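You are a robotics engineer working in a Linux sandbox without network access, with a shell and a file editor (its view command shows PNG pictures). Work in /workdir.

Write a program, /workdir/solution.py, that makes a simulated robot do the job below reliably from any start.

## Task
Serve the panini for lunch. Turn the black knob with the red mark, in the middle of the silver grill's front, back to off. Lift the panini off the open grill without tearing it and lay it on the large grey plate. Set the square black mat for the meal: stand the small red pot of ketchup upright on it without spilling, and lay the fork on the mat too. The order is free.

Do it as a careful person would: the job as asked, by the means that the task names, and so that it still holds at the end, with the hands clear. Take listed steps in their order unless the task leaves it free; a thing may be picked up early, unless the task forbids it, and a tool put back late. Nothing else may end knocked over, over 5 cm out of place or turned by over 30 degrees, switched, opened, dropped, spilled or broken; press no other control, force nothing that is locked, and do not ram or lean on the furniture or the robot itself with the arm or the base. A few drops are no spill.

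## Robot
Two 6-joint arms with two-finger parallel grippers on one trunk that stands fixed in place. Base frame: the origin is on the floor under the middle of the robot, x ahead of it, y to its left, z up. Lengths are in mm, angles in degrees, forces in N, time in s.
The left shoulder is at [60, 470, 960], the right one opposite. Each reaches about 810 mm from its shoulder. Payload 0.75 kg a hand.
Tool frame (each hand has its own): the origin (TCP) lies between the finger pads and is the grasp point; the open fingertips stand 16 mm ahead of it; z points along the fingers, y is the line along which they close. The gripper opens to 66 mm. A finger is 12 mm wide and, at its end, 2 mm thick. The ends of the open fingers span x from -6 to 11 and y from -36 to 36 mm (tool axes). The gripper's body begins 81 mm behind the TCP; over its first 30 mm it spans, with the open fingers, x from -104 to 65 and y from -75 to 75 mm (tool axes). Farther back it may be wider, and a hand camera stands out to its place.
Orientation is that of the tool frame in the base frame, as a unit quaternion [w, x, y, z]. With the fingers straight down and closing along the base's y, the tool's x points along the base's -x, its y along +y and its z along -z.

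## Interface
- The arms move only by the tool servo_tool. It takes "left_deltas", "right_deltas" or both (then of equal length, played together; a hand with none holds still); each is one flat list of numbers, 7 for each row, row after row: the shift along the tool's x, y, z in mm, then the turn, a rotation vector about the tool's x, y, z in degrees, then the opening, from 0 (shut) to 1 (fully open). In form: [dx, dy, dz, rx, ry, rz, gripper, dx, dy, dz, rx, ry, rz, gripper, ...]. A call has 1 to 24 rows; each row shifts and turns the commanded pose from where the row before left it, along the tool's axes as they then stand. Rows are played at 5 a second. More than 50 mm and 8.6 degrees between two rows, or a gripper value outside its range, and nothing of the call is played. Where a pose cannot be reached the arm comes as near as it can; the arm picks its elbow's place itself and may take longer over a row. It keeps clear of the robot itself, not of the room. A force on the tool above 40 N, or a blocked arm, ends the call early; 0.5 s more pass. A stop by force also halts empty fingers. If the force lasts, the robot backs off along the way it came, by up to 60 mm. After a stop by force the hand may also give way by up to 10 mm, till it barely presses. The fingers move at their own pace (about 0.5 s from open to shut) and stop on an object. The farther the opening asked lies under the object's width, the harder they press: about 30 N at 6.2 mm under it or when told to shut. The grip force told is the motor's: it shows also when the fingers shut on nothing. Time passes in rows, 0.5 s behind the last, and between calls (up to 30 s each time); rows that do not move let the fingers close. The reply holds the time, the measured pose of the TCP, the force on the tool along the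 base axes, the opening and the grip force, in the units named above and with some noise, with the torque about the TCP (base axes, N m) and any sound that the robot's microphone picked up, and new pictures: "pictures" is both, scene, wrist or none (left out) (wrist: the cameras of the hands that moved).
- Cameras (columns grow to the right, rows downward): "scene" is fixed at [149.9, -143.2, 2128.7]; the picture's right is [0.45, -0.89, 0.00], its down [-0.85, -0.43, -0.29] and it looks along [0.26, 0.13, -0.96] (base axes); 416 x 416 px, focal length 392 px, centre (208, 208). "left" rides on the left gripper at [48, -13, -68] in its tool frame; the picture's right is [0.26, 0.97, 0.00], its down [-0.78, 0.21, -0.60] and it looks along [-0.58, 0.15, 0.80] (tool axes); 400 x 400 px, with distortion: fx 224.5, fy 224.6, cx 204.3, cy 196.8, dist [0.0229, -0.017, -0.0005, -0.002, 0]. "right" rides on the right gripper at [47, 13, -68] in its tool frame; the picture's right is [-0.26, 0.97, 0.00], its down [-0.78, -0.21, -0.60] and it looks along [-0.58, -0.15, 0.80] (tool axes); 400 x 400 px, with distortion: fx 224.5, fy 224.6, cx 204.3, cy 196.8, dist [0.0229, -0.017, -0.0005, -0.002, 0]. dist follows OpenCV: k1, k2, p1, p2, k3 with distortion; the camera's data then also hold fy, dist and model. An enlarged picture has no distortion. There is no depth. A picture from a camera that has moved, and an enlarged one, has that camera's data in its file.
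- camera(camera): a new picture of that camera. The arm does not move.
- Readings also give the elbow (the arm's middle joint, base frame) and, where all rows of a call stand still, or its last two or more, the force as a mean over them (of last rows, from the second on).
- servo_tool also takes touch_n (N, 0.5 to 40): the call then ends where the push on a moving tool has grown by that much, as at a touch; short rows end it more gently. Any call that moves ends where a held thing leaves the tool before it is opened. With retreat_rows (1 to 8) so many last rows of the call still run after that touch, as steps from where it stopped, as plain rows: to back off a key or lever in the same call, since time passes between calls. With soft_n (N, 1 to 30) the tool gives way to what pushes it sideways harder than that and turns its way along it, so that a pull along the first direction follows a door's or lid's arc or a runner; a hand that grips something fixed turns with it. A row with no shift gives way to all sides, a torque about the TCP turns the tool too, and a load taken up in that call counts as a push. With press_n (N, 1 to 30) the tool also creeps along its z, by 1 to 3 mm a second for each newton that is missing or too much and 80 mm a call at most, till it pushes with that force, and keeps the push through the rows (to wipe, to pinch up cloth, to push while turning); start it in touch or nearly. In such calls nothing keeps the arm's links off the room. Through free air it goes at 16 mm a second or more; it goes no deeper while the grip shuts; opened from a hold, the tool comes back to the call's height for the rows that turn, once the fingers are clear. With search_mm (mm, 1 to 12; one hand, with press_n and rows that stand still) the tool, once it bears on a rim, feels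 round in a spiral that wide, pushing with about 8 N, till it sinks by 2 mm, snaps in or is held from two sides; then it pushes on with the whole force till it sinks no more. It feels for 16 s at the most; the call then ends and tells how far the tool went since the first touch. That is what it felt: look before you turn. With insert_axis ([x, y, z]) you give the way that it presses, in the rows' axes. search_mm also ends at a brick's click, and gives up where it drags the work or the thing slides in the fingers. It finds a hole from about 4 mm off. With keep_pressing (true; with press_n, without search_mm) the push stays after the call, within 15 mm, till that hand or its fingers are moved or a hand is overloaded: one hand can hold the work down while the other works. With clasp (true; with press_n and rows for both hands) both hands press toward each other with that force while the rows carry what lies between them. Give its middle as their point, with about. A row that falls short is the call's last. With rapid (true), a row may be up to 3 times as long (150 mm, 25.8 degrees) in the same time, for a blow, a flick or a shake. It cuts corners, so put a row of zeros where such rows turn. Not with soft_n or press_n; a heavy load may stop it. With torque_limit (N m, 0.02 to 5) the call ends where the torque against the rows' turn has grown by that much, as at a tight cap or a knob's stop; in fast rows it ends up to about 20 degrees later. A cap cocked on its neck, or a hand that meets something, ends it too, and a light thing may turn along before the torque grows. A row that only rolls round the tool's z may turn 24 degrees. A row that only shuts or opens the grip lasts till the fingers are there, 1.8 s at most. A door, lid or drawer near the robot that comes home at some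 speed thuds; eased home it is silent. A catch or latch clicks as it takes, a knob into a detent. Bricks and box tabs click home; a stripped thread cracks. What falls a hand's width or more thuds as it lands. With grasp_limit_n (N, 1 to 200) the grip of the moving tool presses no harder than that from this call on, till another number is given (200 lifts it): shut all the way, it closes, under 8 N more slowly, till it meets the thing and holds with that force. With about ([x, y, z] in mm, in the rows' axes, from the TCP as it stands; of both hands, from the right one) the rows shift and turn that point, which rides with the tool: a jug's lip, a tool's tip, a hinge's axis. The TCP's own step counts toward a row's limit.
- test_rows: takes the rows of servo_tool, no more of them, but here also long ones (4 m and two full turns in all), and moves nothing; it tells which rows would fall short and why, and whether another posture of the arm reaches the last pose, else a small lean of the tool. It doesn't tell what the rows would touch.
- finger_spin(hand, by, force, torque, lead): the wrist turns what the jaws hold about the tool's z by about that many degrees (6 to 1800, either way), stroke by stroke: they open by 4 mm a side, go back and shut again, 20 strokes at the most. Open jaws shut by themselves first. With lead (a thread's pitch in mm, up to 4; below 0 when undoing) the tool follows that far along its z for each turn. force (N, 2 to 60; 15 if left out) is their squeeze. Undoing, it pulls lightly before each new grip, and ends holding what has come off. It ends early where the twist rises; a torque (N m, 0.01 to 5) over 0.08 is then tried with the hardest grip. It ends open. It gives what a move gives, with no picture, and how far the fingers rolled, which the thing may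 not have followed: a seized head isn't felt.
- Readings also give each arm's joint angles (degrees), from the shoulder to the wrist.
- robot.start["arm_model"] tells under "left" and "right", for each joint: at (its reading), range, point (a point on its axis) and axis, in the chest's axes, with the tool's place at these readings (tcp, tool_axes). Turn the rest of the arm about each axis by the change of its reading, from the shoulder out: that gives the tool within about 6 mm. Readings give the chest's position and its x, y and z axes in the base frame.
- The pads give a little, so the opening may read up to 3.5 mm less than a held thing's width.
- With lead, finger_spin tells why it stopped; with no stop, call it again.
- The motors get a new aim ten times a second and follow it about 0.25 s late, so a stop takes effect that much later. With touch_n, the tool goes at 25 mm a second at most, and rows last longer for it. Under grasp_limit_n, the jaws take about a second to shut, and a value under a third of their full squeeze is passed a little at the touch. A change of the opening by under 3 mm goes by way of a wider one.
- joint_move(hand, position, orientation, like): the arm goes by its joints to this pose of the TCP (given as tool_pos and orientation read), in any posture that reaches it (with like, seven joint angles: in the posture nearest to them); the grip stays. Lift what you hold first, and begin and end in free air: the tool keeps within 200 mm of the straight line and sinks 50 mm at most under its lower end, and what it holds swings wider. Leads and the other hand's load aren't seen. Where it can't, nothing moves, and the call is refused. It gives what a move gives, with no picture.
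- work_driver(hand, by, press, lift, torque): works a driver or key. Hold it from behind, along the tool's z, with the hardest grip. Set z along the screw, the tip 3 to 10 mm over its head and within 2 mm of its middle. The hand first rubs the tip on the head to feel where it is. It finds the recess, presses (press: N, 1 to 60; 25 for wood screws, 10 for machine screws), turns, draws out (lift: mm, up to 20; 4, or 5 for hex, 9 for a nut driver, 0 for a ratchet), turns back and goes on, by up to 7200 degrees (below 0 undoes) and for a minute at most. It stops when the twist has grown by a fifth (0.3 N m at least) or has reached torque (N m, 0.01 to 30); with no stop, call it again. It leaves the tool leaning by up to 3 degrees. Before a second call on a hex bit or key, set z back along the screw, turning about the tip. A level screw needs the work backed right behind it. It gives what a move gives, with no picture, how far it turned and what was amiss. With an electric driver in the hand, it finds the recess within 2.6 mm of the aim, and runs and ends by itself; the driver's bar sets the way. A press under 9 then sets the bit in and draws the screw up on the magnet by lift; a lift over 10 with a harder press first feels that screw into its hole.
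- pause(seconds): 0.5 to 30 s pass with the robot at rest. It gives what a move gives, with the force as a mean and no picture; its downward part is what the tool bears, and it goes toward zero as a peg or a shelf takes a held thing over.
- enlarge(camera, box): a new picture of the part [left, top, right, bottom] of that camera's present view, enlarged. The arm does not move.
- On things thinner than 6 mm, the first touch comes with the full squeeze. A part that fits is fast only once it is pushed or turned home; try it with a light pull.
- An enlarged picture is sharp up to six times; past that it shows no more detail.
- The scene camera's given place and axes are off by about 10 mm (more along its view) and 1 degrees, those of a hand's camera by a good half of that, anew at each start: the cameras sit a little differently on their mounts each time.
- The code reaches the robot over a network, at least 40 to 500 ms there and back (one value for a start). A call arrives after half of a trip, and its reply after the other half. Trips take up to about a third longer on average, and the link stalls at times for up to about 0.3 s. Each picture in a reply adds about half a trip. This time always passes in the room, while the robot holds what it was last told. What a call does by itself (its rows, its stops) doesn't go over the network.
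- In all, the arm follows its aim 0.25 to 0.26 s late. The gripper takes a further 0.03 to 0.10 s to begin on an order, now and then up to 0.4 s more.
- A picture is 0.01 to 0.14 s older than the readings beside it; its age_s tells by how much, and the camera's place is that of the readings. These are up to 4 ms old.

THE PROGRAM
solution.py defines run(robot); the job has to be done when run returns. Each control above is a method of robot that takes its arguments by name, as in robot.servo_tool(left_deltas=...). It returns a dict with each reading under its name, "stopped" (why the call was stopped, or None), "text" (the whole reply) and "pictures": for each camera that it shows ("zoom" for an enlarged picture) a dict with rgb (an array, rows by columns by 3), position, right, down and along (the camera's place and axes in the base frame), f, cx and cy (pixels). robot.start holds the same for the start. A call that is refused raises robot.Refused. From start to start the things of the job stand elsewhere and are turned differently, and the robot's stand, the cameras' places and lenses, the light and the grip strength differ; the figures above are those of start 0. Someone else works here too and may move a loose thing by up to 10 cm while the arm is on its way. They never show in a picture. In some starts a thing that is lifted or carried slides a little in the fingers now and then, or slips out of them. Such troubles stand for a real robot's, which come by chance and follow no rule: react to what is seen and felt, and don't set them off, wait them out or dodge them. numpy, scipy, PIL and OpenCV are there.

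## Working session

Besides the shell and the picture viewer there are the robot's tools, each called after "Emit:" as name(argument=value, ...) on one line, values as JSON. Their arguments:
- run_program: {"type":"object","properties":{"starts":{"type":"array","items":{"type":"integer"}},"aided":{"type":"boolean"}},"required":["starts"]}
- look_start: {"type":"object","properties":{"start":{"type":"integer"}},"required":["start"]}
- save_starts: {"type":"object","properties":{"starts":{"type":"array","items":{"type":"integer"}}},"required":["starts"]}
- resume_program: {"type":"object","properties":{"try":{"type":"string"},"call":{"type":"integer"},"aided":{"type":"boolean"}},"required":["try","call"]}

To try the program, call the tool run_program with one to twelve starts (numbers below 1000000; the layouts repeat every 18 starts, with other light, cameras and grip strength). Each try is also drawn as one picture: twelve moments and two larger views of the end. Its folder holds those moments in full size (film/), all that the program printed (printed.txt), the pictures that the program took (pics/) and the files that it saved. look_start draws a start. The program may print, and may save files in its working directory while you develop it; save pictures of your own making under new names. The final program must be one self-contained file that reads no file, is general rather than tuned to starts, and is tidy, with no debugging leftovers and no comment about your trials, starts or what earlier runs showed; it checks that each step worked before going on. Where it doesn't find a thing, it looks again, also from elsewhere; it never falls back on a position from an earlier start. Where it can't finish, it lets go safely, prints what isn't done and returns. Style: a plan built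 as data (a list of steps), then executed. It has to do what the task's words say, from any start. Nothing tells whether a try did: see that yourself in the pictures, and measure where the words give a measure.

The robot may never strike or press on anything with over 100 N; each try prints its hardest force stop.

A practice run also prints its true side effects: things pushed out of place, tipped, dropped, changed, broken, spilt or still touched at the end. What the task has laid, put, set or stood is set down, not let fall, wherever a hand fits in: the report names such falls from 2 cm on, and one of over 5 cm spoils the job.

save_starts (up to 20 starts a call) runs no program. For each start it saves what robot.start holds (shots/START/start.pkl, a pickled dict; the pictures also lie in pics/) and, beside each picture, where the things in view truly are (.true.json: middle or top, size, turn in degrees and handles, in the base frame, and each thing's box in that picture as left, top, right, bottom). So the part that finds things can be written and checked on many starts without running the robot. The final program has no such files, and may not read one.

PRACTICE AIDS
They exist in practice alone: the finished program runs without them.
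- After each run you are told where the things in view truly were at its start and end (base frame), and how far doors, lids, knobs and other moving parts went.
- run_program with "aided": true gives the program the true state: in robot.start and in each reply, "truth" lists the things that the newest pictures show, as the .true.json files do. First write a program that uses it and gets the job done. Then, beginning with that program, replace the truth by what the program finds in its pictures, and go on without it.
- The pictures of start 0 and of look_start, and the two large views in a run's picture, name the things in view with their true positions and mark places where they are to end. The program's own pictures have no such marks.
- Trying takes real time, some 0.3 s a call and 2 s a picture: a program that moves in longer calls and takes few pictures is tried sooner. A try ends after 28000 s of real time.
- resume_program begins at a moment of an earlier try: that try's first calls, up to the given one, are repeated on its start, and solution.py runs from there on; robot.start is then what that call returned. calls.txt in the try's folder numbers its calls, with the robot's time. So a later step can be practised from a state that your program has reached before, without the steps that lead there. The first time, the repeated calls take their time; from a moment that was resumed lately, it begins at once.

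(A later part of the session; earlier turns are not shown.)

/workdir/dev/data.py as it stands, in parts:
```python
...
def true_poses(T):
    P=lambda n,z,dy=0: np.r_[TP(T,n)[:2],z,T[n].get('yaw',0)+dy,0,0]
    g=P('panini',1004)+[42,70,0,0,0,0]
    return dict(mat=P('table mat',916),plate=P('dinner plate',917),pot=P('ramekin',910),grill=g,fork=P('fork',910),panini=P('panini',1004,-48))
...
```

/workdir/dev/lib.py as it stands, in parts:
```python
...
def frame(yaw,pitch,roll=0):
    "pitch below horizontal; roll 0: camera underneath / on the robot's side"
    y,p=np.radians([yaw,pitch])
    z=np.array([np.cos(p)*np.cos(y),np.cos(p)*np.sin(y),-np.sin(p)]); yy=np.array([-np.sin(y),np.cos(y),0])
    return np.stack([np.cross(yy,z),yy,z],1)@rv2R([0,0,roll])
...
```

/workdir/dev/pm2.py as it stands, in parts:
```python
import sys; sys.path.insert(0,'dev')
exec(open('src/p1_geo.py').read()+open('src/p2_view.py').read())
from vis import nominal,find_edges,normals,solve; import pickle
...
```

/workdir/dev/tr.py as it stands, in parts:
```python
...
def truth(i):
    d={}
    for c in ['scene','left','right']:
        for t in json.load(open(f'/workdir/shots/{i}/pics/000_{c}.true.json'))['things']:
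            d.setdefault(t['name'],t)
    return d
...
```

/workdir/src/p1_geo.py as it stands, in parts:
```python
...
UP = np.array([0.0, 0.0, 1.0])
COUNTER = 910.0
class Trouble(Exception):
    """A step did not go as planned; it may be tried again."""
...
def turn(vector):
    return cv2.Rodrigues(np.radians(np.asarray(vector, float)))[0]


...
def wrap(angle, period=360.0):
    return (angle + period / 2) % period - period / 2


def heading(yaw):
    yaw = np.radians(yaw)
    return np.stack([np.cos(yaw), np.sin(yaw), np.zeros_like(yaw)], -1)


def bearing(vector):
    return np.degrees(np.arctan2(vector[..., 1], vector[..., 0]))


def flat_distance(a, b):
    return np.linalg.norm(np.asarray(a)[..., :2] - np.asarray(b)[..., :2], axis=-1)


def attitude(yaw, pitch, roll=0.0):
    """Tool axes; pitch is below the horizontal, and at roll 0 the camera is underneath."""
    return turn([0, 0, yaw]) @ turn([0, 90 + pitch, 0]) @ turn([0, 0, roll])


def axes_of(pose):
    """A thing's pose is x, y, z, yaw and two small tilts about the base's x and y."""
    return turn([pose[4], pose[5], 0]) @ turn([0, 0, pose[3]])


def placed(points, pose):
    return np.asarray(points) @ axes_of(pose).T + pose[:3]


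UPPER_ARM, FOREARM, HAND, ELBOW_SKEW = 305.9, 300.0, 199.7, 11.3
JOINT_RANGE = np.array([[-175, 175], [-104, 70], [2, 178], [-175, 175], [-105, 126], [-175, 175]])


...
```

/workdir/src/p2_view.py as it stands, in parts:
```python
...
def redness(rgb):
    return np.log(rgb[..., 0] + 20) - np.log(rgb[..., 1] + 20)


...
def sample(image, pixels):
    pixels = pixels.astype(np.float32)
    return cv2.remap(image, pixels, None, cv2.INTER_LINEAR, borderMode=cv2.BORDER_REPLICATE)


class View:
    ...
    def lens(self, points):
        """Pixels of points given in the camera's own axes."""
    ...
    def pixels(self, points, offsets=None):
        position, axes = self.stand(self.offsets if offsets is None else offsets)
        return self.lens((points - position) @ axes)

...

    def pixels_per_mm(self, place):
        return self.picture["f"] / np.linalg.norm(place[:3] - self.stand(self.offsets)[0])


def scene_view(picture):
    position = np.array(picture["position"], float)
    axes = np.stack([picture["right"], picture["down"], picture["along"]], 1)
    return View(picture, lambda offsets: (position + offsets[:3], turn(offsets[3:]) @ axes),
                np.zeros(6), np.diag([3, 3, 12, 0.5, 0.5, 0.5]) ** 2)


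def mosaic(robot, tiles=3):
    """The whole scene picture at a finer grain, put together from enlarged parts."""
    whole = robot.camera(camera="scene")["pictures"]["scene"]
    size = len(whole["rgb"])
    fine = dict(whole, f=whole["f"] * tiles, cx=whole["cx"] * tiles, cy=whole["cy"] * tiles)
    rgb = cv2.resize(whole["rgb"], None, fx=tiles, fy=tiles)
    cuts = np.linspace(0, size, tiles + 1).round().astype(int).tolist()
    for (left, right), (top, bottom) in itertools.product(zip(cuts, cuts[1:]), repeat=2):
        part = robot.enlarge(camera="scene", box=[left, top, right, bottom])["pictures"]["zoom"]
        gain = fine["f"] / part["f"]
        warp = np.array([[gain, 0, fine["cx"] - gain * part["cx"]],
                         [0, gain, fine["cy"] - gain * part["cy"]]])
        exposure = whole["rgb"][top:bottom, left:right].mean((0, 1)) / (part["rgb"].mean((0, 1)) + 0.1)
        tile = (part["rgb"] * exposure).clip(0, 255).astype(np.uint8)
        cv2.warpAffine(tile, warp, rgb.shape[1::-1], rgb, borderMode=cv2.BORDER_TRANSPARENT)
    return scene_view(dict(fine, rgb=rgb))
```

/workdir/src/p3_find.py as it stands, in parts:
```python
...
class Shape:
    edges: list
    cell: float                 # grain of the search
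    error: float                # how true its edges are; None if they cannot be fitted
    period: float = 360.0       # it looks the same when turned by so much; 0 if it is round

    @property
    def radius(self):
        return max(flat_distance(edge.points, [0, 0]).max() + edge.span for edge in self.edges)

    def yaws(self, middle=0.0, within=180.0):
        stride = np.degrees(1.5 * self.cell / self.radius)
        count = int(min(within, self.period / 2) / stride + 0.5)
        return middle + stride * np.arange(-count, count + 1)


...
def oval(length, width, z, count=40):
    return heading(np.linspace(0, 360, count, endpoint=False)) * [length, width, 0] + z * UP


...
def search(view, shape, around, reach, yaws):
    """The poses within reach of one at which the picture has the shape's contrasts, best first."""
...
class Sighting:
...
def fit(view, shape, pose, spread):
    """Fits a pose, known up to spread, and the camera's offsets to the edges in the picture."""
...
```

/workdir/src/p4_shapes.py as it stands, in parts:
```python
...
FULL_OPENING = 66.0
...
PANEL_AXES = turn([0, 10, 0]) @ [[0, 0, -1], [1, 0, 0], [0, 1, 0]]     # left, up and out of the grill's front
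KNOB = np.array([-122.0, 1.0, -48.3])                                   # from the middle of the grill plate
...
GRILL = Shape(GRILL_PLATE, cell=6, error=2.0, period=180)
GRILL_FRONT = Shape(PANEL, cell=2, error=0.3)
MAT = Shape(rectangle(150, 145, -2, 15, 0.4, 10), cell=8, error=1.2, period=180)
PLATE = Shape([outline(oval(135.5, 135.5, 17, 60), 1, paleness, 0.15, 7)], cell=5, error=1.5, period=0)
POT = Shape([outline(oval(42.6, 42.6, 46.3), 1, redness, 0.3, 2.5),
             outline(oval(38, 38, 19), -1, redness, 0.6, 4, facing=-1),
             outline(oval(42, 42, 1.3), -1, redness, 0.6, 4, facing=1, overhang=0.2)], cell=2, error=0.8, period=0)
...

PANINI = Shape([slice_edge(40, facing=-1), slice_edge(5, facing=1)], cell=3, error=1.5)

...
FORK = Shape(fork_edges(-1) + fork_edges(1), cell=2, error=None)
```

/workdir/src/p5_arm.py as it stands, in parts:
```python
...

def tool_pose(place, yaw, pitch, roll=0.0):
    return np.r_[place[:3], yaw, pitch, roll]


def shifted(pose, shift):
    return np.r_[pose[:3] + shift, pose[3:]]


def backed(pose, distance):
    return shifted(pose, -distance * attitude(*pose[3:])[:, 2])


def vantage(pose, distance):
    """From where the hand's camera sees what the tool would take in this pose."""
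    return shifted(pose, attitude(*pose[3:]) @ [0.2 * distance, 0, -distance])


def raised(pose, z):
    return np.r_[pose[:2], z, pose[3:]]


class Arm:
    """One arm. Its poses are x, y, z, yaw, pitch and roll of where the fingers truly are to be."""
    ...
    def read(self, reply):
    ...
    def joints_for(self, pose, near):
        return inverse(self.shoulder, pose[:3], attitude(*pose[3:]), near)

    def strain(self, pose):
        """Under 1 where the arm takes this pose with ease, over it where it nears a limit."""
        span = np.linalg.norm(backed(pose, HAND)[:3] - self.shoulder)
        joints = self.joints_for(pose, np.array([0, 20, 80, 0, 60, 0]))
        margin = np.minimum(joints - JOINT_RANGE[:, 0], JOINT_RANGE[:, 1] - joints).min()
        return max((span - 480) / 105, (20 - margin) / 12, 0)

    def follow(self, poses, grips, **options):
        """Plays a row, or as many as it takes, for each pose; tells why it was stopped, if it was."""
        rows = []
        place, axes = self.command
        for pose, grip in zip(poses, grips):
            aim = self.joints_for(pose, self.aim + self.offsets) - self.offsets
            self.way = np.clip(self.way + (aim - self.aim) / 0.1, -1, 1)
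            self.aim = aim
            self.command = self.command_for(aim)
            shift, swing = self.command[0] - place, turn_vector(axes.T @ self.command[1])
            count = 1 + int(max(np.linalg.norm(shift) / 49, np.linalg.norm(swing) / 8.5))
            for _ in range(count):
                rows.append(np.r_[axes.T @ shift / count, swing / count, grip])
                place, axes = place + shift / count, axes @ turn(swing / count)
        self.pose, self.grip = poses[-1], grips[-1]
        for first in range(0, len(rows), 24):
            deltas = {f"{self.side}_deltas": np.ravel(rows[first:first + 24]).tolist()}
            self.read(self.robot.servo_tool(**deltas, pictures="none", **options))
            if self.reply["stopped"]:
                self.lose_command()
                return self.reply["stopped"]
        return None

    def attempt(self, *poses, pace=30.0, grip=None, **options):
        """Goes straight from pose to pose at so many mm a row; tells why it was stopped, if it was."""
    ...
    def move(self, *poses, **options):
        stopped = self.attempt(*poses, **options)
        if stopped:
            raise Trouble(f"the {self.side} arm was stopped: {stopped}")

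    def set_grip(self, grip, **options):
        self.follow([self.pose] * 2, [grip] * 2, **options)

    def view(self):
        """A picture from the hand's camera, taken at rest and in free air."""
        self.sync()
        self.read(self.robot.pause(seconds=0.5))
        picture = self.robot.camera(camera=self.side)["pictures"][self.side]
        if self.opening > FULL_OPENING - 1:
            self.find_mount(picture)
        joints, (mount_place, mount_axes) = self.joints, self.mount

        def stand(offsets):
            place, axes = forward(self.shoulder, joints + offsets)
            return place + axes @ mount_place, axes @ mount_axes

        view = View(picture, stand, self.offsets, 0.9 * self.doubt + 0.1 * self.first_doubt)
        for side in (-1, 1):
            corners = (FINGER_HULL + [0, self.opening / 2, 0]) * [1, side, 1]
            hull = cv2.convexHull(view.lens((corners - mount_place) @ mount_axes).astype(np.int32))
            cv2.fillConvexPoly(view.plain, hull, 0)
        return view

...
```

View /workdir/v/a.png

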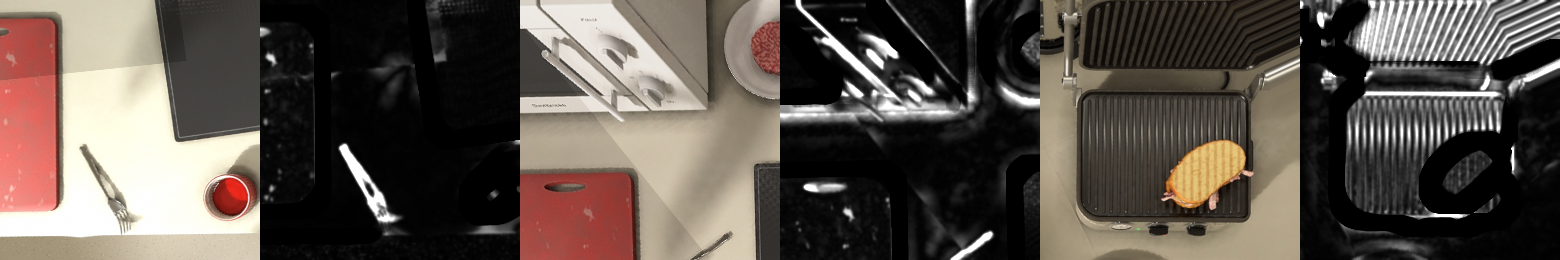

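```bash
cd /workdir; python - <<'E'
p='src/p3_find.py'; s=open(p).read()
s=s.replace("""    period: float = 360.0       # it looks the same when turned by so much; 0 if it is round
""","""    period: float = 360.0       # it looks the same when turned by so much; 0 if it is round
    twin: float = 0.0           # and nearly the same when turned by so much
""")
s+='''

def recognise(view, shape, around, reach, within=180.0, yaw_spread=10.0):
    """The best sighting of a shape within reach of a pose, and turned from it by at most so much."""
    peaks = search(view, shape, around, reach, shape.yaws(around[3], within))
    best_score, best_pose = peaks[0]
    if shape.error is None or best_score < 0.2:
        return Sighting(best_pose, best_score, view.offsets, view.doubt)
    spread = [30, 30, 1, yaw_spread if shape.period else 0, 0.3, 0.3]
    twins = {0.0, shape.twin if within > 90 else 0.0}
    rated = [(score, fit(view, shape, pose + [0, 0, 0, twin, 0, 0], spread))
             for score, pose in peaks[:3] if score > 0.75 * best_score for twin in twins]
    return max(rated, key=lambda pair: pair[0] + pair[1].support)[1]
'''
open(p,'w').write(s)
p='src/p4_shapes.py'; s=open(p).read()
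s=s.replace("error=1.2, period=180)","error=1.2, period=180, twin=90)").replace("cell=3, error=1.5)","cell=3, error=1.5, twin=180)")
open(p,'w').write(s)
p='src/p1_geo.py'; s=open(p).read()
s=s.replace('''

UPPER_ARM,''','''

def relative(points, pose):
    return (np.asarray(points)[..., :3] - pose[:3]) @ axes_of(pose)


UPPER_ARM,''',1)
open(p,'w').write(s)
p='src/p2_view.py'; s=open(p).read()
s=s.replace('''    def pixels_per_mm(''','''    def hide(self, pixels):
        cv2.fillConvexPoly(self.plain, cv2.convexHull(pixels.astype(np.int32)), 0)

    def pixels_per_mm(''')
s=s.replace('''def mosaic(''','''def close_up(robot, place, half_size):
    """An enlarged part of the scene picture around a place."""
    whole = scene_view(robot.start["pictures"]["scene"])
    size = min(int(2 * half_size * whole.pixels_per_mm(place)), len(whole.rgb))
    left, top = np.clip(whole.pixels(place[:3]) - size / 2, 0, len(whole.rgb) - size).astype(int).tolist()
    return scene_view(robot.enlarge(camera="scene", box=[left, top, left + size, top + size])["pictures"]["zoom"])


def mosaic(''')
open(p,'w').write(s)
p='src/p5_arm.py'; s=open(p).read()
s=s.replace('''            hull = cv2.convexHull(view.lens((corners - mount_place) @ mount_axes).astype(np.int32))
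            cv2.fillConvexPoly(view.plain, hull, 0)
''','''            view.hide(view.lens((corners - mount_place) @ mount_axes))
''')
i=s.index("    def strain("); j=s.index("    def follow(")
s=s[:i]+'''    def strain(self, poses):
        """0 where the arm takes a pose with ease, and 1 or more where it nears a limit."""
        yaw, pitch = poses[..., 3], np.radians(poses[..., 4:5])
        pointing = heading(yaw) * np.cos(pitch) - UP * np.sin(pitch)
        wrist = poses[..., :3] - HAND * pointing - self.shoulder
        span = np.linalg.norm(wrist, axis=-1)
        slope = np.arcsin(wrist[..., 2] / span) - np.arccos(np.minimum(span / (UPPER_ARM + FOREARM), 1))
        forearm = heading(bearing(wrist)) * np.cos(slope)[..., None] + UP * np.sin(slope)[..., None]
        flex = np.degrees(np.arccos((forearm * pointing).sum(-1).clip(-1, 1)))
        limits = [(span - 500) / 85, (flex - 100) / 18, (25 - flex) / 15, (np.abs(yaw - bearing(wrist)) - 90) / 60]
        return np.max(limits, 0).clip(0)

'''+s[j:]
s=s.replace('''    def set_grip(''','''    def travel(self, pose):
        """Goes to a pose with the hand open, over all that stands on the counter if it is far."""
        far = flat_distance(pose, self.pose) > 100 or abs(pose[3] - self.pose[3]) > 30
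        over = [raised(end, CLEAR) for end in (self.pose, pose) if far and end[2] < CLEAR]
        self.move(*over, pose, pace=40, grip=1.0)

    def overlook(self, place, distance):
        """Goes to where the camera sees a place from as steeply above as the arm allows."""
        poses = np.array([vantage(tool_pose(place, bearing(place[:3] - self.shoulder), pitch), distance)
                          for pitch in range(70, 39, -5)])
        self.travel(poses[self.strain(poses).clip(0.9).argmin()])

    def park(self):
        rest = np.array([200, 680 * self.outward, 1190, 50 * self.outward, 90, 0])
        if flat_distance(rest, self.pose) > 10:
            self.travel(rest)

    def set_grip(''')
s=s.replace("def tool_pose(","CLEAR = 1100.0      # at this height the hand passes over all that it works with\n\n\ndef tool_pose(",1)
open(p,'w').write(s)
E
cat > src/p6_kitchen.py <<'E'


# ---------------------------------------------------------------- keeping track of the things

@dataclass(eq=False)
class Thing:
    name: str
    shape: Shape
    level: float                # height of its frame: its foot, or the surface on which things lie
    top: float                  # its height over the counter
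    discs: list                 # its footprint, as x and radius of discs along its length
    pose: np.ndarray = None     # as the arm that looked at it last has measured it
    in_scene: np.ndarray = None # as the scene camera saw it last
    measured_by: Arm = None

    def footprint(self, poses):
        """Middles and radii of its discs at these poses."""
        along, radii = np.transpose(self.discs)
        return poses[..., None, :3] + along[:, None] * heading(poses[..., None, 3]), radii

    def gap(self, middles, radii):
        """How far other discs keep from it."""
        own, own_radii = self.footprint(self.pose)
        return (flat_distance(middles[..., None, :], own) - own_radii - radii[:, None]).min((-1, -2))


MAT_HALF, GRILL_HALF = np.array([150, 145]), np.array([120, 159])
WORKTOP_MIDDLE, WORKTOP_HALF = np.array([540.0, 0.0]), np.array([290, 680])


class Kitchen:
    """The two arms and what is known of the things."""

    def __init__(self, robot):
        self.robot = robot
        self.arms = Arm(robot, "left"), Arm(robot, "right")
        self.grill = Thing("grill", GRILL, COUNTER + 94, 134, [(0, 190)])
        self.mat = Thing("mat", MAT, COUNTER + 6, 6, [(0, 150)])
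        self.plate = Thing("plate", PLATE, COUNTER + 7, 25, [(0, 136)])
        self.panini = Thing("panini", PANINI, self.grill.level, 47, [(-30, 45), (30, 45)])
        self.pot = Thing("pot", POT, COUNTER, 46, [(0, 45)])
        self.fork = Thing("fork", FORK, COUNTER, 22, [(x, 13) for x in range(-85, 86, 34)])
        self.things = [self.grill, self.panini, self.mat, self.plate, self.pot, self.fork]
        self.knob_angle = None

    def nearest_arm(self, place):
        return min(self.arms, key=lambda arm: flat_distance(arm.shoulder, place))

    def level_under(self, thing, place):
        """The height at which a thing rests if the scene camera sees it at this place."""
        if thing in (self.grill, self.mat, self.plate):
            return thing.level
        for base, half in ((self.grill, GRILL_HALF), (self.mat, MAT_HALF), (self.plate, [110, 110])):
            if base.in_scene is not None and (np.abs(relative(place, base.in_scene)[:2]) < half).all():
                return base.level
        return COUNTER

    def see_in_scene(self, thing, view, around, reach, least):
        """Looks for a thing in a scene picture; if it has moved, so does the arm's measure of it."""
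        within = 45 if thing is self.grill else 180
        for level in [thing.level] + [COUNTER + 7] * (thing is self.panini):
            sighting = recognise(view, thing.shape, np.r_[around[:2], level, 0, 0, 0], reach, within)
            pose = sighting.pose
            if sighting.support > least and abs(self.level_under(thing, pose) - level) < 20:
                break
        else:
            return False
        pose = np.r_[pose[:2], self.level_under(thing, pose), pose[3], 0, 0]
        if thing.in_scene is None or thing.pose is None:
            thing.pose, thing.measured_by = pose, None
        elif flat_distance(pose, thing.in_scene) > 10:
            thing.pose = np.r_[thing.pose[:2] + pose[:2] - thing.in_scene[:2], pose[2:]]
        thing.in_scene = pose
        return True

    def survey(self):
        """Finds all things with the scene camera, the arms out of its way."""
        for arm in self.arms:
            arm.park()
        view = mosaic(self.robot)
        for thing in self.things:
            if thing is self.grill and thing.pose is not None:
                continue
            if thing is self.mat and self.grill.in_scene is not None:
                view.hide(view.pixels(placed(oval(190, 200, 0) + [40, 0, 0], self.grill.in_scene)))
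            if thing in (self.panini, self.pot, self.fork):
                thing.pose = None
            if not self.see_in_scene(thing, view, WORKTOP_MIDDLE, WORKTOP_HALF, 0.55):
                thing.pose = thing.in_scene = None

    def check_on(self, thing):
        """Follows a thing that may have been moved, while the hand is full."""
        if thing.in_scene is not None:
            view = close_up(self.robot, thing.in_scene, thing.shape.radius + 130)
            self.see_in_scene(thing, view, thing.in_scene, 120, 0.4)

    def see_from_hand(self, arm, thing, view, around, reach):
        """Looks for a thing in a hand's picture; one with true edges also sets the joints' offsets right."""
        view.offsets, view.doubt = arm.offsets, arm.doubt * (1e-4 if thing is self.panini else 1)
        if thing is self.grill:
            sighting = recognise(view, GRILL_FRONT, around, min(reach, 70), within=6, yaw_spread=1.5)
        else:
            sighting = recognise(view, thing.shape, around, reach, 40 if thing is self.mat else 180)
        if sighting.support < 0.5:
            return False
        if thing is not self.panini:
            arm.offsets, arm.doubt = sighting.offsets, sighting.doubt
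        thing.pose, thing.measured_by = np.r_[sighting.pose[:2], around[2], sighting.pose[3], 0, 0], arm
        return True

    def measure(self, arm, *things, reach=140):
        view = arm.view()
        for thing in things:
            if not self.see_from_hand(arm, thing, view, thing.pose, reach):
                raise Trouble(f"the {arm.side} hand does not see the {thing.name}")

    def hunt(self, thing):
        """Looks over the worktop with the hands' cameras for what the scene camera does not show."""
        for arm, azimuth in itertools.product(self.arms, (-50, -25, 0, 20)):
            place = arm.shoulder + 520 * heading(azimuth * arm.outward)
            around = np.r_[place[:2], thing.level, 0, 0, 0]
            arm.overlook(around, 280)
            view = arm.view()
            found = any(self.see_from_hand(arm, thing, view, shifted(around, [x, y, 0]), 100)
                        for x, y in itertools.product((-100, 20, 140), (-120, 0, 120)))
            if found:
                return
            if azimuth > 0:
                arm.park()
        raise Trouble(f"the {thing.name} is nowhere to be seen")

    def need(self, *things):
        for thing in things:
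            if thing.pose is None:
                self.hunt(thing)

    def use(self, arm):
        """Clears the other arm out of the way."""
        for other in self.arms:
            if other is not arm:
                other.park()
        return arm
E
cat > src/p7_grill.py <<'E'


# ---------------------------------------------------------------- the knob

KNOB_OUT = PANEL_AXES[:, 2]


def knob_pose(grill, angle, back=0.0):
    """The pads on the knob's bar, the hand leaning in from above, turned clockwise about the knob's axis."""
    axes = axes_of(grill) @ turn(-angle * KNOB_OUT) @ attitude(0, 48)
    yaw, tilt, roll = Rotation.from_matrix(axes).as_euler("ZYZ", degrees=True)
    place = placed(KNOB + (15 + back) * KNOB_OUT, grill) - axes @ [2.5, 0, 9]
    return tool_pose(place, yaw, tilt - 90, roll)


def read_knob(kitchen, arm):
    """Looks at the knob from close by; its red mark tells how far it is turned clockwise from off."""
    arm.move(vantage(knob_pose(kitchen.grill.pose, 0), 55), grip=1.0)
    view = arm.view()
    if not kitchen.see_from_hand(arm, kitchen.grill, view, kitchen.grill.pose, 25):
        raise Trouble("the grill's front is not in view")
    angles = np.arange(-40.0, 130.0)
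    marks = np.array([9, 11, 13])[:, None, None] * heading(angles + 90) + 20.4 * UP
    red = sample(redness(view.rgb), view.pixels(placed(KNOB + marks @ PANEL_AXES.T, kitchen.grill.pose))).mean(0)
    red -= np.median(red)
    if red.max() < 0.2:
        raise Trouble("the knob's red mark is not in view")
    kitchen.knob_angle = np.average(angles, weights=(red - red.max() / 2).clip(0))
    return kitchen.knob_angle


def knob_is_off(kitchen):
    return kitchen.knob_angle is not None and kitchen.knob_angle < 7


def turn_knob_off(kitchen):
    """In strokes, since the hand cannot swing down to the counter: first by the bar's ends, then by its faces."""
    kitchen.need(kitchen.grill)
    arm = kitchen.use(kitchen.nearest_arm(kitchen.grill.pose))
    arm.overlook(placed([-80, 0, -20], kitchen.grill.pose), 250)
    kitchen.measure(arm, kitchen.grill)
    arm.travel(vantage(knob_pose(kitchen.grill.pose, 0), 130))
    kitchen.measure(arm, kitchen.grill, reach=40)
    read_knob(kitchen, arm)
    for _ in range(5):
        if knob_is_off(kitchen):
            break
        angle, grill = kitchen.knob_angle, kitchen.grill.pose
        first, last, gap = (angle - 90, -52, 56) if angle > 52 else (angle, -8, 34)
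        arm.move(knob_pose(grill, first, back=35), grip=gap / FULL_OPENING)
        arm.move(knob_pose(grill, first), pace=10)
        arm.set_grip(0.0, grasp_limit_n=14)
        if arm.opening > 2:
            stroke = [knob_pose(grill, part) for part in np.linspace(first, last, 14)]
            arm.follow(stroke, [0.0] * len(stroke))
        arm.set_grip(min(arm.opening + 20, FULL_OPENING) / FULL_OPENING)
        arm.move(backed(arm.pose, 35), pace=15)
        read_knob(kitchen, arm)
    arm.move(backed(arm.pose, 60))


# ---------------------------------------------------------------- the panini

def look_at_panini(kitchen, arm):
    """Its place in the grill's frame, and how far its middle lies behind the grill's front edge."""
    arm.overlook(placed([-50, -35, 0], kitchen.grill.pose), 250)
    kitchen.measure(arm, kitchen.grill, kitchen.panini)
    middle = relative(kitchen.panini.pose, kitchen.grill.pose)
    return middle, middle[0] + GRILL_HALF[0]


def draw_forward(kitchen, arm, middle, distance, depth):
    """Draws the panini toward the front edge with two fingertips, since it is wider than the jaws open."""
    start = placed(middle + [-12, 0, 56 - depth], kitchen.grill.pose)
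    poses = np.array([tool_pose(start, bearing(start - arm.shoulder), pitch) for pitch in (42, 38, 35)])
    press = poses[arm.strain(poses).clip(0.9).argmin()]
    end = shifted(press, -distance * heading(kitchen.grill.pose[3]))
    arm.move(shifted(backed(press, 30), 20 * UP), grip=0.5)
    arm.move(press, pace=10)
    arm.move(end, pace=5)
    arm.move(shifted(end, 40 * UP), pace=15)


def pinch_pose(kitchen, arm, middle):
    """One finger under the end that juts out, just short of the grill's edge, and one over it."""
    grill = kitchen.grill.pose
    slant = np.clip(bearing(placed(middle, grill) - arm.shoulder) - grill[3] - 30, -30, -20)
    tip = middle - (middle[0] + GRILL_HALF[0] + 2) / np.cos(np.radians(slant)) * heading(slant)
    return tool_pose(placed(tip - 10 * heading(slant) + 25 * UP, grill), grill[3] + slant, 10, -90)


def lay_pose(kitchen, arm, held):
    """Where the hand has the panini, whose middle lies at held from it, over the plate's middle."""
    plate = kitchen.plate.pose
    yaw = bearing(plate[:3] - arm.shoulder) - 30
    return tool_pose(plate[:3] - turn([0, 0, yaw]) @ held + 40 * UP, yaw, 35, -90)


def panini_is_served(kitchen):
    panini, plate = kitchen.panini.in_scene, kitchen.plate.in_scene
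    return panini is not None and plate is not None and flat_distance(panini, plate) < 60


def serve_panini(kitchen):
    kitchen.need(kitchen.grill, kitchen.plate, kitchen.panini)
    if kitchen.panini.pose[2] < kitchen.grill.level - 20:
        raise Trouble("the panini is neither on the grill nor on the plate")
    arm = kitchen.use(kitchen.nearest_arm(kitchen.grill.pose))
    arm.overlook(kitchen.plate.pose, 260)
    kitchen.measure(arm, kitchen.plate)
    middle, behind = look_at_panini(kitchen, arm)
    for depth in (11, 11, 13, 15, 17):
        if behind < 32:
            break
        draw_forward(kitchen, arm, middle, min(behind - 20, 70), depth)
        middle, behind = look_at_panini(kitchen, arm)
    if behind > 40:
        raise Trouble("the panini does not come to the grill's edge")

    pinch = pinch_pose(kitchen, arm, middle)
    arm.move(tool_pose(pinch[:3] + [-95, 15, 65], pinch[3], 30, -45), backed(pinch, 70))
    kitchen.measure(arm, kitchen.grill, reach=30)
    pinch = pinch_pose(kitchen, arm, middle)
    arm.move(backed(pinch, 55))
    arm.move(pinch, pace=10)
    arm.set_grip(0.0, grasp_limit_n=6)
    if arm.opening < 12:
        raise Trouble("the fingers have not got the panini")
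    held = turn([0, 0, -pinch[3]]) @ (placed(middle, kitchen.grill.pose) - pinch[:3]) * [1, 1, 0]
    lifted = shifted(pinch, 45 * UP)
    arm.move(lifted, pace=10)
    kitchen.check_on(kitchen.plate)
    over = raised(lay_pose(kitchen, arm, held), lifted[2] - 30)
    arm.move(shifted(lifted, -110 * heading(kitchen.grill.pose[3])), over, pace=20)
    kitchen.check_on(kitchen.plate)
    lay = lay_pose(kitchen, arm, held)
    arm.move(shifted(lay, 55 * UP), pace=15)
    arm.move(lay, pace=8)

    gap = arm.opening + 24
    opened = shifted(lay, attitude(*lay[3:]) @ [0, 12, 0] * np.sign(attitude(*lay[3:])[2, 1]))
    arm.move(opened, pace=4, grip=min(gap / FULL_OPENING, 1.0))
    out = shifted(opened, -28 * heading(lay[3]))
    arm.move(out, shifted(out, 14 * UP - 32 * heading(lay[3])), pace=7)
    arm.move(shifted(arm.pose, 70 * UP - 10 * heading(lay[3])), pace=20)
E
cat > src/p8_mat.py <<'E'


# ---------------------------------------------------------------- the pot and the fork

@dataclass
class Hold:
    """A way to take a thing: the tool's pose in the thing's frame."""
    place: np.ndarray
    yaw: float
    pitch: float

    def at(self, poses):
        x, y, z = self.place
        yaws = poses[..., 3]
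        places = poses[..., :3] + x * heading(yaws) + y * heading(yaws + 90) + z * UP
        return np.concatenate([places, np.stack(np.broadcast_arrays(yaws + self.yaw, self.pitch, 0), -1)], -1)


def hold(pads, yaw, pitch):
    return Hold(pads - attitude(yaw, pitch) @ [2.5, 0, 9], yaw, pitch)


def pot_holds():
    """By the wall, one finger inside and well over the ketchup."""
    return [hold(42 * heading(yaw + side) + 35 * UP, yaw, pitch)
            for yaw in range(0, 360, 20) for side in (-90, 90) for pitch in (80, 70, 60, 52)]


def fork_holds():
    """Across the handle near the middle, the fingertips down on the counter."""
    return [hold([-14, 0, 7 * np.sin(np.radians(pitch)) + 5 * np.cos(np.radians(pitch)) - 1], yaw, pitch)
            for yaw in (0, 180) for pitch in (85, 75, 65, 57, 50)]


def awkwardness(kitchen, arm, thing, poses):
    """How hard it is for an arm to be at these poses; its camera, under the wrist, must clear the things."""
    poses[..., 3] = bearing(poses[..., :3] - arm.shoulder) + wrap(poses[..., 3] - bearing(poses[..., :3] - arm.shoulder))
    strain = arm.strain(poses)
    pitch = np.radians(poses[..., 4:5])
    camera = poses[..., :3] + (75 * np.sin(pitch) - 65 * np.cos(pitch)) * UP - 90 * heading(poses[..., 3])
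    bumps = [(other.gap(camera[..., None, :], np.array([45])) < 0) & (camera[..., 2] < COUNTER + other.top + 12)
             for other in obstacles(kitchen, thing)]
    return strain + 10 * (strain - 0.9).clip(0) + 5 * np.sum(bumps, 0)


def obstacles(kitchen, thing):
    return [other for other in (kitchen.grill, kitchen.plate, kitchen.pot, kitchen.fork)
            if other is not thing and other.pose is not None]


def margin_on_mat(mat, middles, radii):
    return (MAT_HALF - np.abs(relative(middles, mat)[..., :2]) - radii[:, None]).min((-1, -2))


def free_spots(kitchen, thing):
    """Poses for a thing on the mat and their cost: clear of the edges and the other thing, squarely if it can be."""
    mat = kitchen.mat.pose
    x, y, yaw = np.mgrid[-100:101:12.5, -100:101:12.5, 0:360:15].reshape(3, -1)
    spots = np.c_[placed(np.c_[x, y, 0 * x], mat), mat[3] + yaw]
    middles, radii = thing.footprint(spots)
    margins = [margin_on_mat(mat, middles, radii)] + [other.gap(middles, radii) for other in obstacles(kitchen, thing)]
    costs = 8 * np.exp(-np.array(margins).clip(-99) / 14).sum(0)
    if thing is kitchen.fork:
        off_middle = flat_distance(middles, mat).min(-1)
        costs += 0.4 * (yaw % 90 != 0) + np.exp(-off_middle / 40)
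    return spots[costs < 6], costs[costs < 6]


def best_release(kitchen, arm, thing, grip, spots):
    poses, costs = spots
    releases = grip.at(poses)
    costs = costs + awkwardness(kitchen, arm, thing, releases)
    costs += np.abs(releases[:, 3] - grasp_pose(arm, thing, grip)[3]) / 300
    return costs.min(), releases[costs.argmin()], poses[costs.argmin()]


def grasp_pose(arm, thing, grip):
    pose = grip.at(thing.pose)
    azimuth = bearing(pose[:3] - arm.shoulder)
    return tool_pose(pose, azimuth + wrap(pose[3] - azimuth), pose[4])


def best_hold(kitchen, thing, holds, arms):
    spots = free_spots(kitchen, thing)
    if not len(spots[0]):
        raise Trouble(f"there is no room for the {thing.name} on the mat")
    options = []
    for arm, grip in itertools.product(arms, holds):
        grasp = grasp_pose(arm, thing, grip)
        cost = awkwardness(kitchen, arm, thing, grasp) + (90 - grip.pitch) / 50
        cost += abs(grasp[3] - bearing(grasp[:3] - arm.shoulder)) / 200
        if cost < 4:
            options.append((cost + best_release(kitchen, arm, thing, grip, spots)[0], arm, grip))
    if not options:
        raise Trouble(f"the {thing.name} is out of reach")
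    return min(options, key=lambda option: option[0])[1:]


def close_in(kitchen, arm, thing, holds):
    """Comes nearer look by look, and starts over if the thing has been moved; gives the hold to use."""
    for _ in range(4):
        arm.overlook(thing.pose, 210)
        kitchen.measure(arm, thing)
        _, grip = best_hold(kitchen, thing, holds, [arm])
        for distance in (115, 55):
            before = thing.pose
            arm.travel(vantage(grasp_pose(arm, thing, grip), distance))
            if not kitchen.see_from_hand(arm, thing, arm.view(), before, 120):
                break
            swing = wrap(thing.pose[3] - before[3], 180)
            thing.pose[3] = before[3] + swing
            if flat_distance(thing.pose, before) > 25 or abs(swing) > 12:
                break
        else:
            return grip
    raise Trouble(f"the {thing.name} cannot be made out from close by")


def carrying_height(kitchen, thing, start, end):
    """How far to lift a thing so that it clears what lies along its way."""
    middles, radii = thing.footprint(np.linspace(start, end, 20))
    tops = [other.top + 6 for other in obstacles(kitchen, thing) if other.gap(middles, radii).min() < 30]
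    return max(tops + [11]) + 20


def put_on_mat(kitchen, thing, holds, gap):
    kitchen.need(kitchen.mat, thing)
    arm = kitchen.use(best_hold(kitchen, thing, holds, kitchen.arms)[0])
    if kitchen.mat.measured_by is not arm:
        arm.overlook(kitchen.mat.pose, 280)
        kitchen.measure(arm, kitchen.mat)
    grip = close_in(kitchen, arm, thing, holds)
    grasp = grasp_pose(arm, thing, grip)
    arm.move(backed(grasp, 40), pace=20, grip=gap / FULL_OPENING)
    arm.move(grasp, pace=8)
    arm.set_grip(0.0, grasp_limit_n=200)
    if not 1.5 < arm.opening < 20:
        raise Trouble(f"the fingers have not got the {thing.name}")

    for _ in range(2):
        kitchen.check_on(kitchen.mat)
        _, release, spot = best_release(kitchen, arm, thing, grip, free_spots(kitchen, thing))
        end = np.r_[spot[:3], thing.pose[3] + release[3] - grasp[3]]
        z = grasp[2] + carrying_height(kitchen, thing, thing.pose[:4], end)
        arm.move(raised(arm.pose, z), pace=8)
        arm.move(raised(release, z), pace=15)
    arm.move(shifted(release, -2 * UP), pace=6)
    arm.set_grip((arm.opening + 18) / FULL_OPENING)
    arm.move(backed(arm.pose, 45), pace=12)
    arm.move(shifted(arm.pose, 50 * UP))


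def is_on_mat(kitchen, thing):
    if thing.in_scene is None or kitchen.mat.in_scene is None:
        return False
    return margin_on_mat(kitchen.mat.in_scene, *thing.footprint(thing.in_scene)) > 3
E
cat > src/p9_plan.py <<'E'


# ---------------------------------------------------------------- the plan

@dataclass
class Step:
    name: str
    act: Callable
    is_done: Callable


PLAN = [
    Step("turn the grill's knob to off", turn_knob_off, knob_is_off),
    Step("lay the panini on the plate", serve_panini, panini_is_served),
    Step("lay the fork on the mat",
         lambda kitchen: put_on_mat(kitchen, kitchen.fork, fork_holds(), gap=44),
         lambda kitchen: is_on_mat(kitchen, kitchen.fork)),
    Step("stand the pot of ketchup on the mat",
         lambda kitchen: put_on_mat(kitchen, kitchen.pot, pot_holds(), gap=36),
         lambda kitchen: is_on_mat(kitchen, kitchen.pot)),
]
TRIES = 4


def let_go(arm):
    """Sets down what the hand may hold, opens it and draws it clear."""
    if arm.pose[2] >= CLEAR and arm.grip > 0:
        return
    if arm.grip == 0 and arm.opening > 1.5:
        arm.attempt(raised(arm.pose, COUNTER + 15), pace=5, touch_n=8)
    arm.set_grip(max(arm.grip, min((arm.opening + 20) / FULL_OPENING, 1.0)))
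    arm.attempt(backed(arm.pose, 50), pace=12)
    arm.attempt(raised(arm.pose, max(arm.pose[2], CLEAR)), pace=20)


def carry_out(step, kitchen):
    for _ in range(TRIES):
        if step.is_done(kitchen):
            return
        try:
            step.act(kitchen)
        except (Trouble, kitchen.robot.Refused) as trouble:
            print(f"{step.name}: {trouble}")
            for arm in kitchen.arms:
                let_go(arm)
        kitchen.survey()


def run(robot):
    kitchen = Kitchen(robot)
    kitchen.survey()
    for step in PLAN:
        carry_out(step, kitchen)
    undone = [step.name for step in PLAN if not step.is_done(kitchen)]
    print("Not done: " + "; ".join(undone) if undone else "The panini is served.")
E
cat > dev/kin.py <<'E'
# kinematic dry run with true poses: joint margins along every path
exec(open('/workdir/dev/data.py').read())
from tr import truth,start
class KR:
    Refused=KeyError
    def __init__(s,i): s.start=start(i)
def dry(i,verbose):
    T=truth(i); tp=true_poses(T); tp['grill']-=[7,1,0,0,0,0]
    k=Kitchen(KR(i)); log=[]
    for t in k.things: t.pose=tp[t.name].copy(); t.in_scene=t.pose.copy()
    def follow(self,poses,grips,**o):
        worst=[99,0,99,0]
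        for p in poses:
            q=self.joints_for(p,self.aim); span=np.linalg.norm(backed(p,HAND)[:3]-self.shoulder)
            worst=[min(worst[0],abs(q[4])),max(worst[1],abs(q-self.aim).max()),min(worst[2],np.minimum(q-JOINT_RANGE[:,0],JOINT_RANGE[:,1]-q).min()),max(worst[3],span)]; self.aim=q
        self.pose,self.grip=poses[-1],grips[-1]; self.opening=self.grip*66 if self.grip else 15
        import traceback; f=[x for x in traceback.extract_stack() if x.name not in('follow','attempt','move','travel','overlook','set_grip')][-1]
        if worst[0]<9 or worst[1]>25 or worst[2]<5 or worst[3]>590 or verbose: print('   ',self.side,f.name,f.lineno,self.pose.round(),'q',q.round(),'minq5 %d step %d margin %d span %d'%tuple(worst))
    Arm.follow=follow; Arm.view=lambda s:None
    Kitchen.see_from_hand=lambda *a:True; Kitchen.check_on=lambda *a:None
    ang=iter([80,38,0])
    def rk(k,arm): arm.move(vantage(knob_pose(k.grill.pose,0),55),grip=1.); k.knob_angle=next(ang)
    globals()['read_knob']=rk
    def df(k,arm,m,d,depth): DF(k,arm,m,d,depth); k.panini.pose[0]-=d-5
    globals()['draw_forward']=df
    def br(k,arm,thing,grip,spots): r=BR(k,arm,thing,grip,spots); last[:]=[thing,r,grip,arm]; return r
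    globals()['best_release']=br; last=[]
    for a in k.arms: a.park()
    for st in PLAN:
        t=time.time(); st.act(k)
        if 'mat' in st.name:
            th,r,g,arm=last; print(i,th.name,arm.side,'%.1fs'%(time.time()-t),'grasp',grasp_pose(arm,th,g).round(),'cost %.1f'%r[0],'rel',r[1][3].round(),relative(r[2],k.mat.pose)[:2].round(),'margin %d'%margin_on_mat(k.mat.pose,*th.footprint(r[2]))); th.pose=np.r_[r[2],0,0]
        for a in k.arms: a.park()
DF=draw_forward;BR=best_release
for i in ([int(x) for x in sys.argv[1:]] or range(18)): dry(i,len(sys.argv)==2)
E
python dev/kin.py 2>&1 | cut -c1-190 | head -120
```

```text
0 fork left 0.1s grasp [520. 460. 927.  38.  65.   0.] cost 0.5 rel -0.0 [-88.   0.] margin 47
0 pot left 1.1s grasp [314.  58. 954. -51.  60.   0.] cost 0.3 rel -60.0 [ 38. -38.] margin 62
1 fork left 0.1s grasp [354. 423. 927. -26.  57.   0.] cost 0.5 rel -1.0 [ -0. -75.] margin 51
1 pot left 1.0s grasp [340. 157. 954. -58.  60.   0.] cost 0.3 rel -61.0 [50. 37.] margin 55
2 fork left 0.1s grasp [510. 320. 926.   0.  50.   0.] cost 0.4 rel -0.0 [-88.   0.] margin 47
2 pot left 1.1s grasp [355. 143. 954. -38.  52.   0.] cost 0.4 rel -25.0 [ 25. -38.] margin 62
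3 fork left 0.1s grasp [488. 466. 927.  37.  65.   0.] cost 0.5 rel 4.0 [ 0. 75.] margin 52
3 pot left 0.6s grasp [282. 196. 954. -61.  60.   0.] cost 0.4 rel -56.0 [-50. -38.] margin 55
4 fork left 0.1s grasp [415. 502. 926. -77.  85.   0.] cost 0.5 rel -90.0 [ -0. -75.] margin 52
4 pot left 0.6s grasp [320. 196. 954. -39.  60.   0.] cost 0.2 rel -40.0 [-38.  38.] margin 62
5 fork left 0.1s grasp [364. 534. 927.  30.  65.   0.] cost 0.6 rel 8.0 [ 0. 75.] margin 51
5 pot left 0.6s grasp [303. 247. 954. -49.  60.   0.] cost 0.3 rel -52.0 [-37. -38.] margin 62
6 fork left 0.1s grasp [508. 529. 926.  -2.  75.   0.] cost 0.5 rel 21.0 [ -0. -75.] margin 52
6 pot left 0.6s grasp [267. 241. 954. -54.  70.   0.] cost 0.4 rel -64.0 [50. 37.] margin 55
7 fork left 0.1s grasp [519. 451. 927. -54.  65.   0.] cost 0.5 rel -90.0 [ -0. -75.] margin 52
7 pot left 0.7s grasp [262.  72. 954. -62.  60.   0.] cost 0.4 rel -60.0 [-38.  38.] margin 62
8 fork left 0.1s grasp [406. 401. 927.  33.  57.   0.] cost 0.5 rel -2.0 [ 0. 75.] margin 51
8 pot left 0.8s grasp [265.  66. 954. -54.  52.   0.] cost 0.3 rel -62.0 [-38. -38.] margin 62
9 fork left 0.1s grasp [530. 521. 926.  46.  75.   0.] cost 0.7 rel 0.0 [-88.   0.] margin 47
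9 pot left 0.7s grasp [272. 184. 954. -54.  70.   0.] cost 0.2 rel -55.0 [ 38. -38.] margin 62
10 fork left 0.1s grasp [389. 472. 926.  33.  50.   0.] cost 0.4 rel 3.0 [-0. 75.] margin 51
10 pot left 0.7s grasp [278.  87. 954. -75.  52.   0.] cost 0.3 rel -67.0 [-50. -37.] margin 54
11 fork left 0.1s grasp [582. 535. 927.  45.  57.   0.] cost 0.5 rel -0.0 [-88.   0.] margin 47
11 pot left 0.7s grasp [328. 181. 954. -57.  60.   0.] cost 0.2 rel -55.0 [ 38. -38.] margin 62
12 fork left 0.1s grasp [508. 392. 927.   6.  65.   0.] cost 0.4 rel 0.0 [-88.   0.] margin 47
12 pot left 0.7s grasp [286. 169. 954. -51.  60.   0.] cost 0.1 rel -50.0 [ 38. -25.] margin 67
13 fork left 0.1s grasp [418. 531. 926.  54.  75.   0.] cost 0.7 rel 0.0 [-88.   0.] margin 47
13 pot left 0.7s grasp [274. 109. 954. -50.  70.   0.] cost 0.2 rel -50.0 [ 38. -38.] margin 62
14 fork left 0.1s grasp [452. 436. 927. -36.  65.   0.] cost 0.5 rel -3.0 [-88.   0.] margin 46
14 pot left 0.7s grasp [310. 161. 954. -61.  60.   0.] cost 0.2 rel -58.0 [ 37. -37.] margin 62
    left close_in 1033 [ 510.  352.  999. -143.   50.    0.] q [ -4.  45.  40. -30. 123. 129.] minq5 73 step 25 margin -13 span 627
15 fork left 0.1s grasp [ 437.  297.  926. -143.   50.    0.] cost 1.8 rel -84.0 [-100.   12.] margin 34
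    left park 603 [ 200.  680. 1190.   50.   90.    0.] q [ 56. -15.  81.  -0. 115.   6.] minq5 68 step 23 margin 11 span 614
15 pot right 0.7s grasp [ 332. -109.  954.   56.   52.    0.] cost 2.4 rel 56.0 [-13. -62.] margin 37
    right park 603 [ 200. -680. 1190.  -50.   90.    0.] q [-56. -15.  81.   0. 115.  -6.] minq5 68 step 26 margin 11 span 605
16 fork left 0.1s grasp [497. 472. 926. -93.  85.   0.] cost 0.7 rel -90.0 [ -0. -88.] margin 44
    left park 603 [ 200.  680. 1190.   50.   90.    0.] q [ 56. -15.  81.  -0. 115.   6.] minq5 99 step 14 margin 11 span 592
16 pot left 0.7s grasp [304. 187. 954. -44.  60.   0.] cost 0.3 rel -40.0 [-38.  25.] margin 67
17 fork left 0.1s grasp [511. 341. 927. -16.  57.   0.] cost 0.5 rel -1.0 [88.  0.] margin 47
17 pot left 0.7s grasp [298. 106. 954. -60.  60.   0.] cost 0.4 rel -61.0 [-37.  37.] margin 62
```

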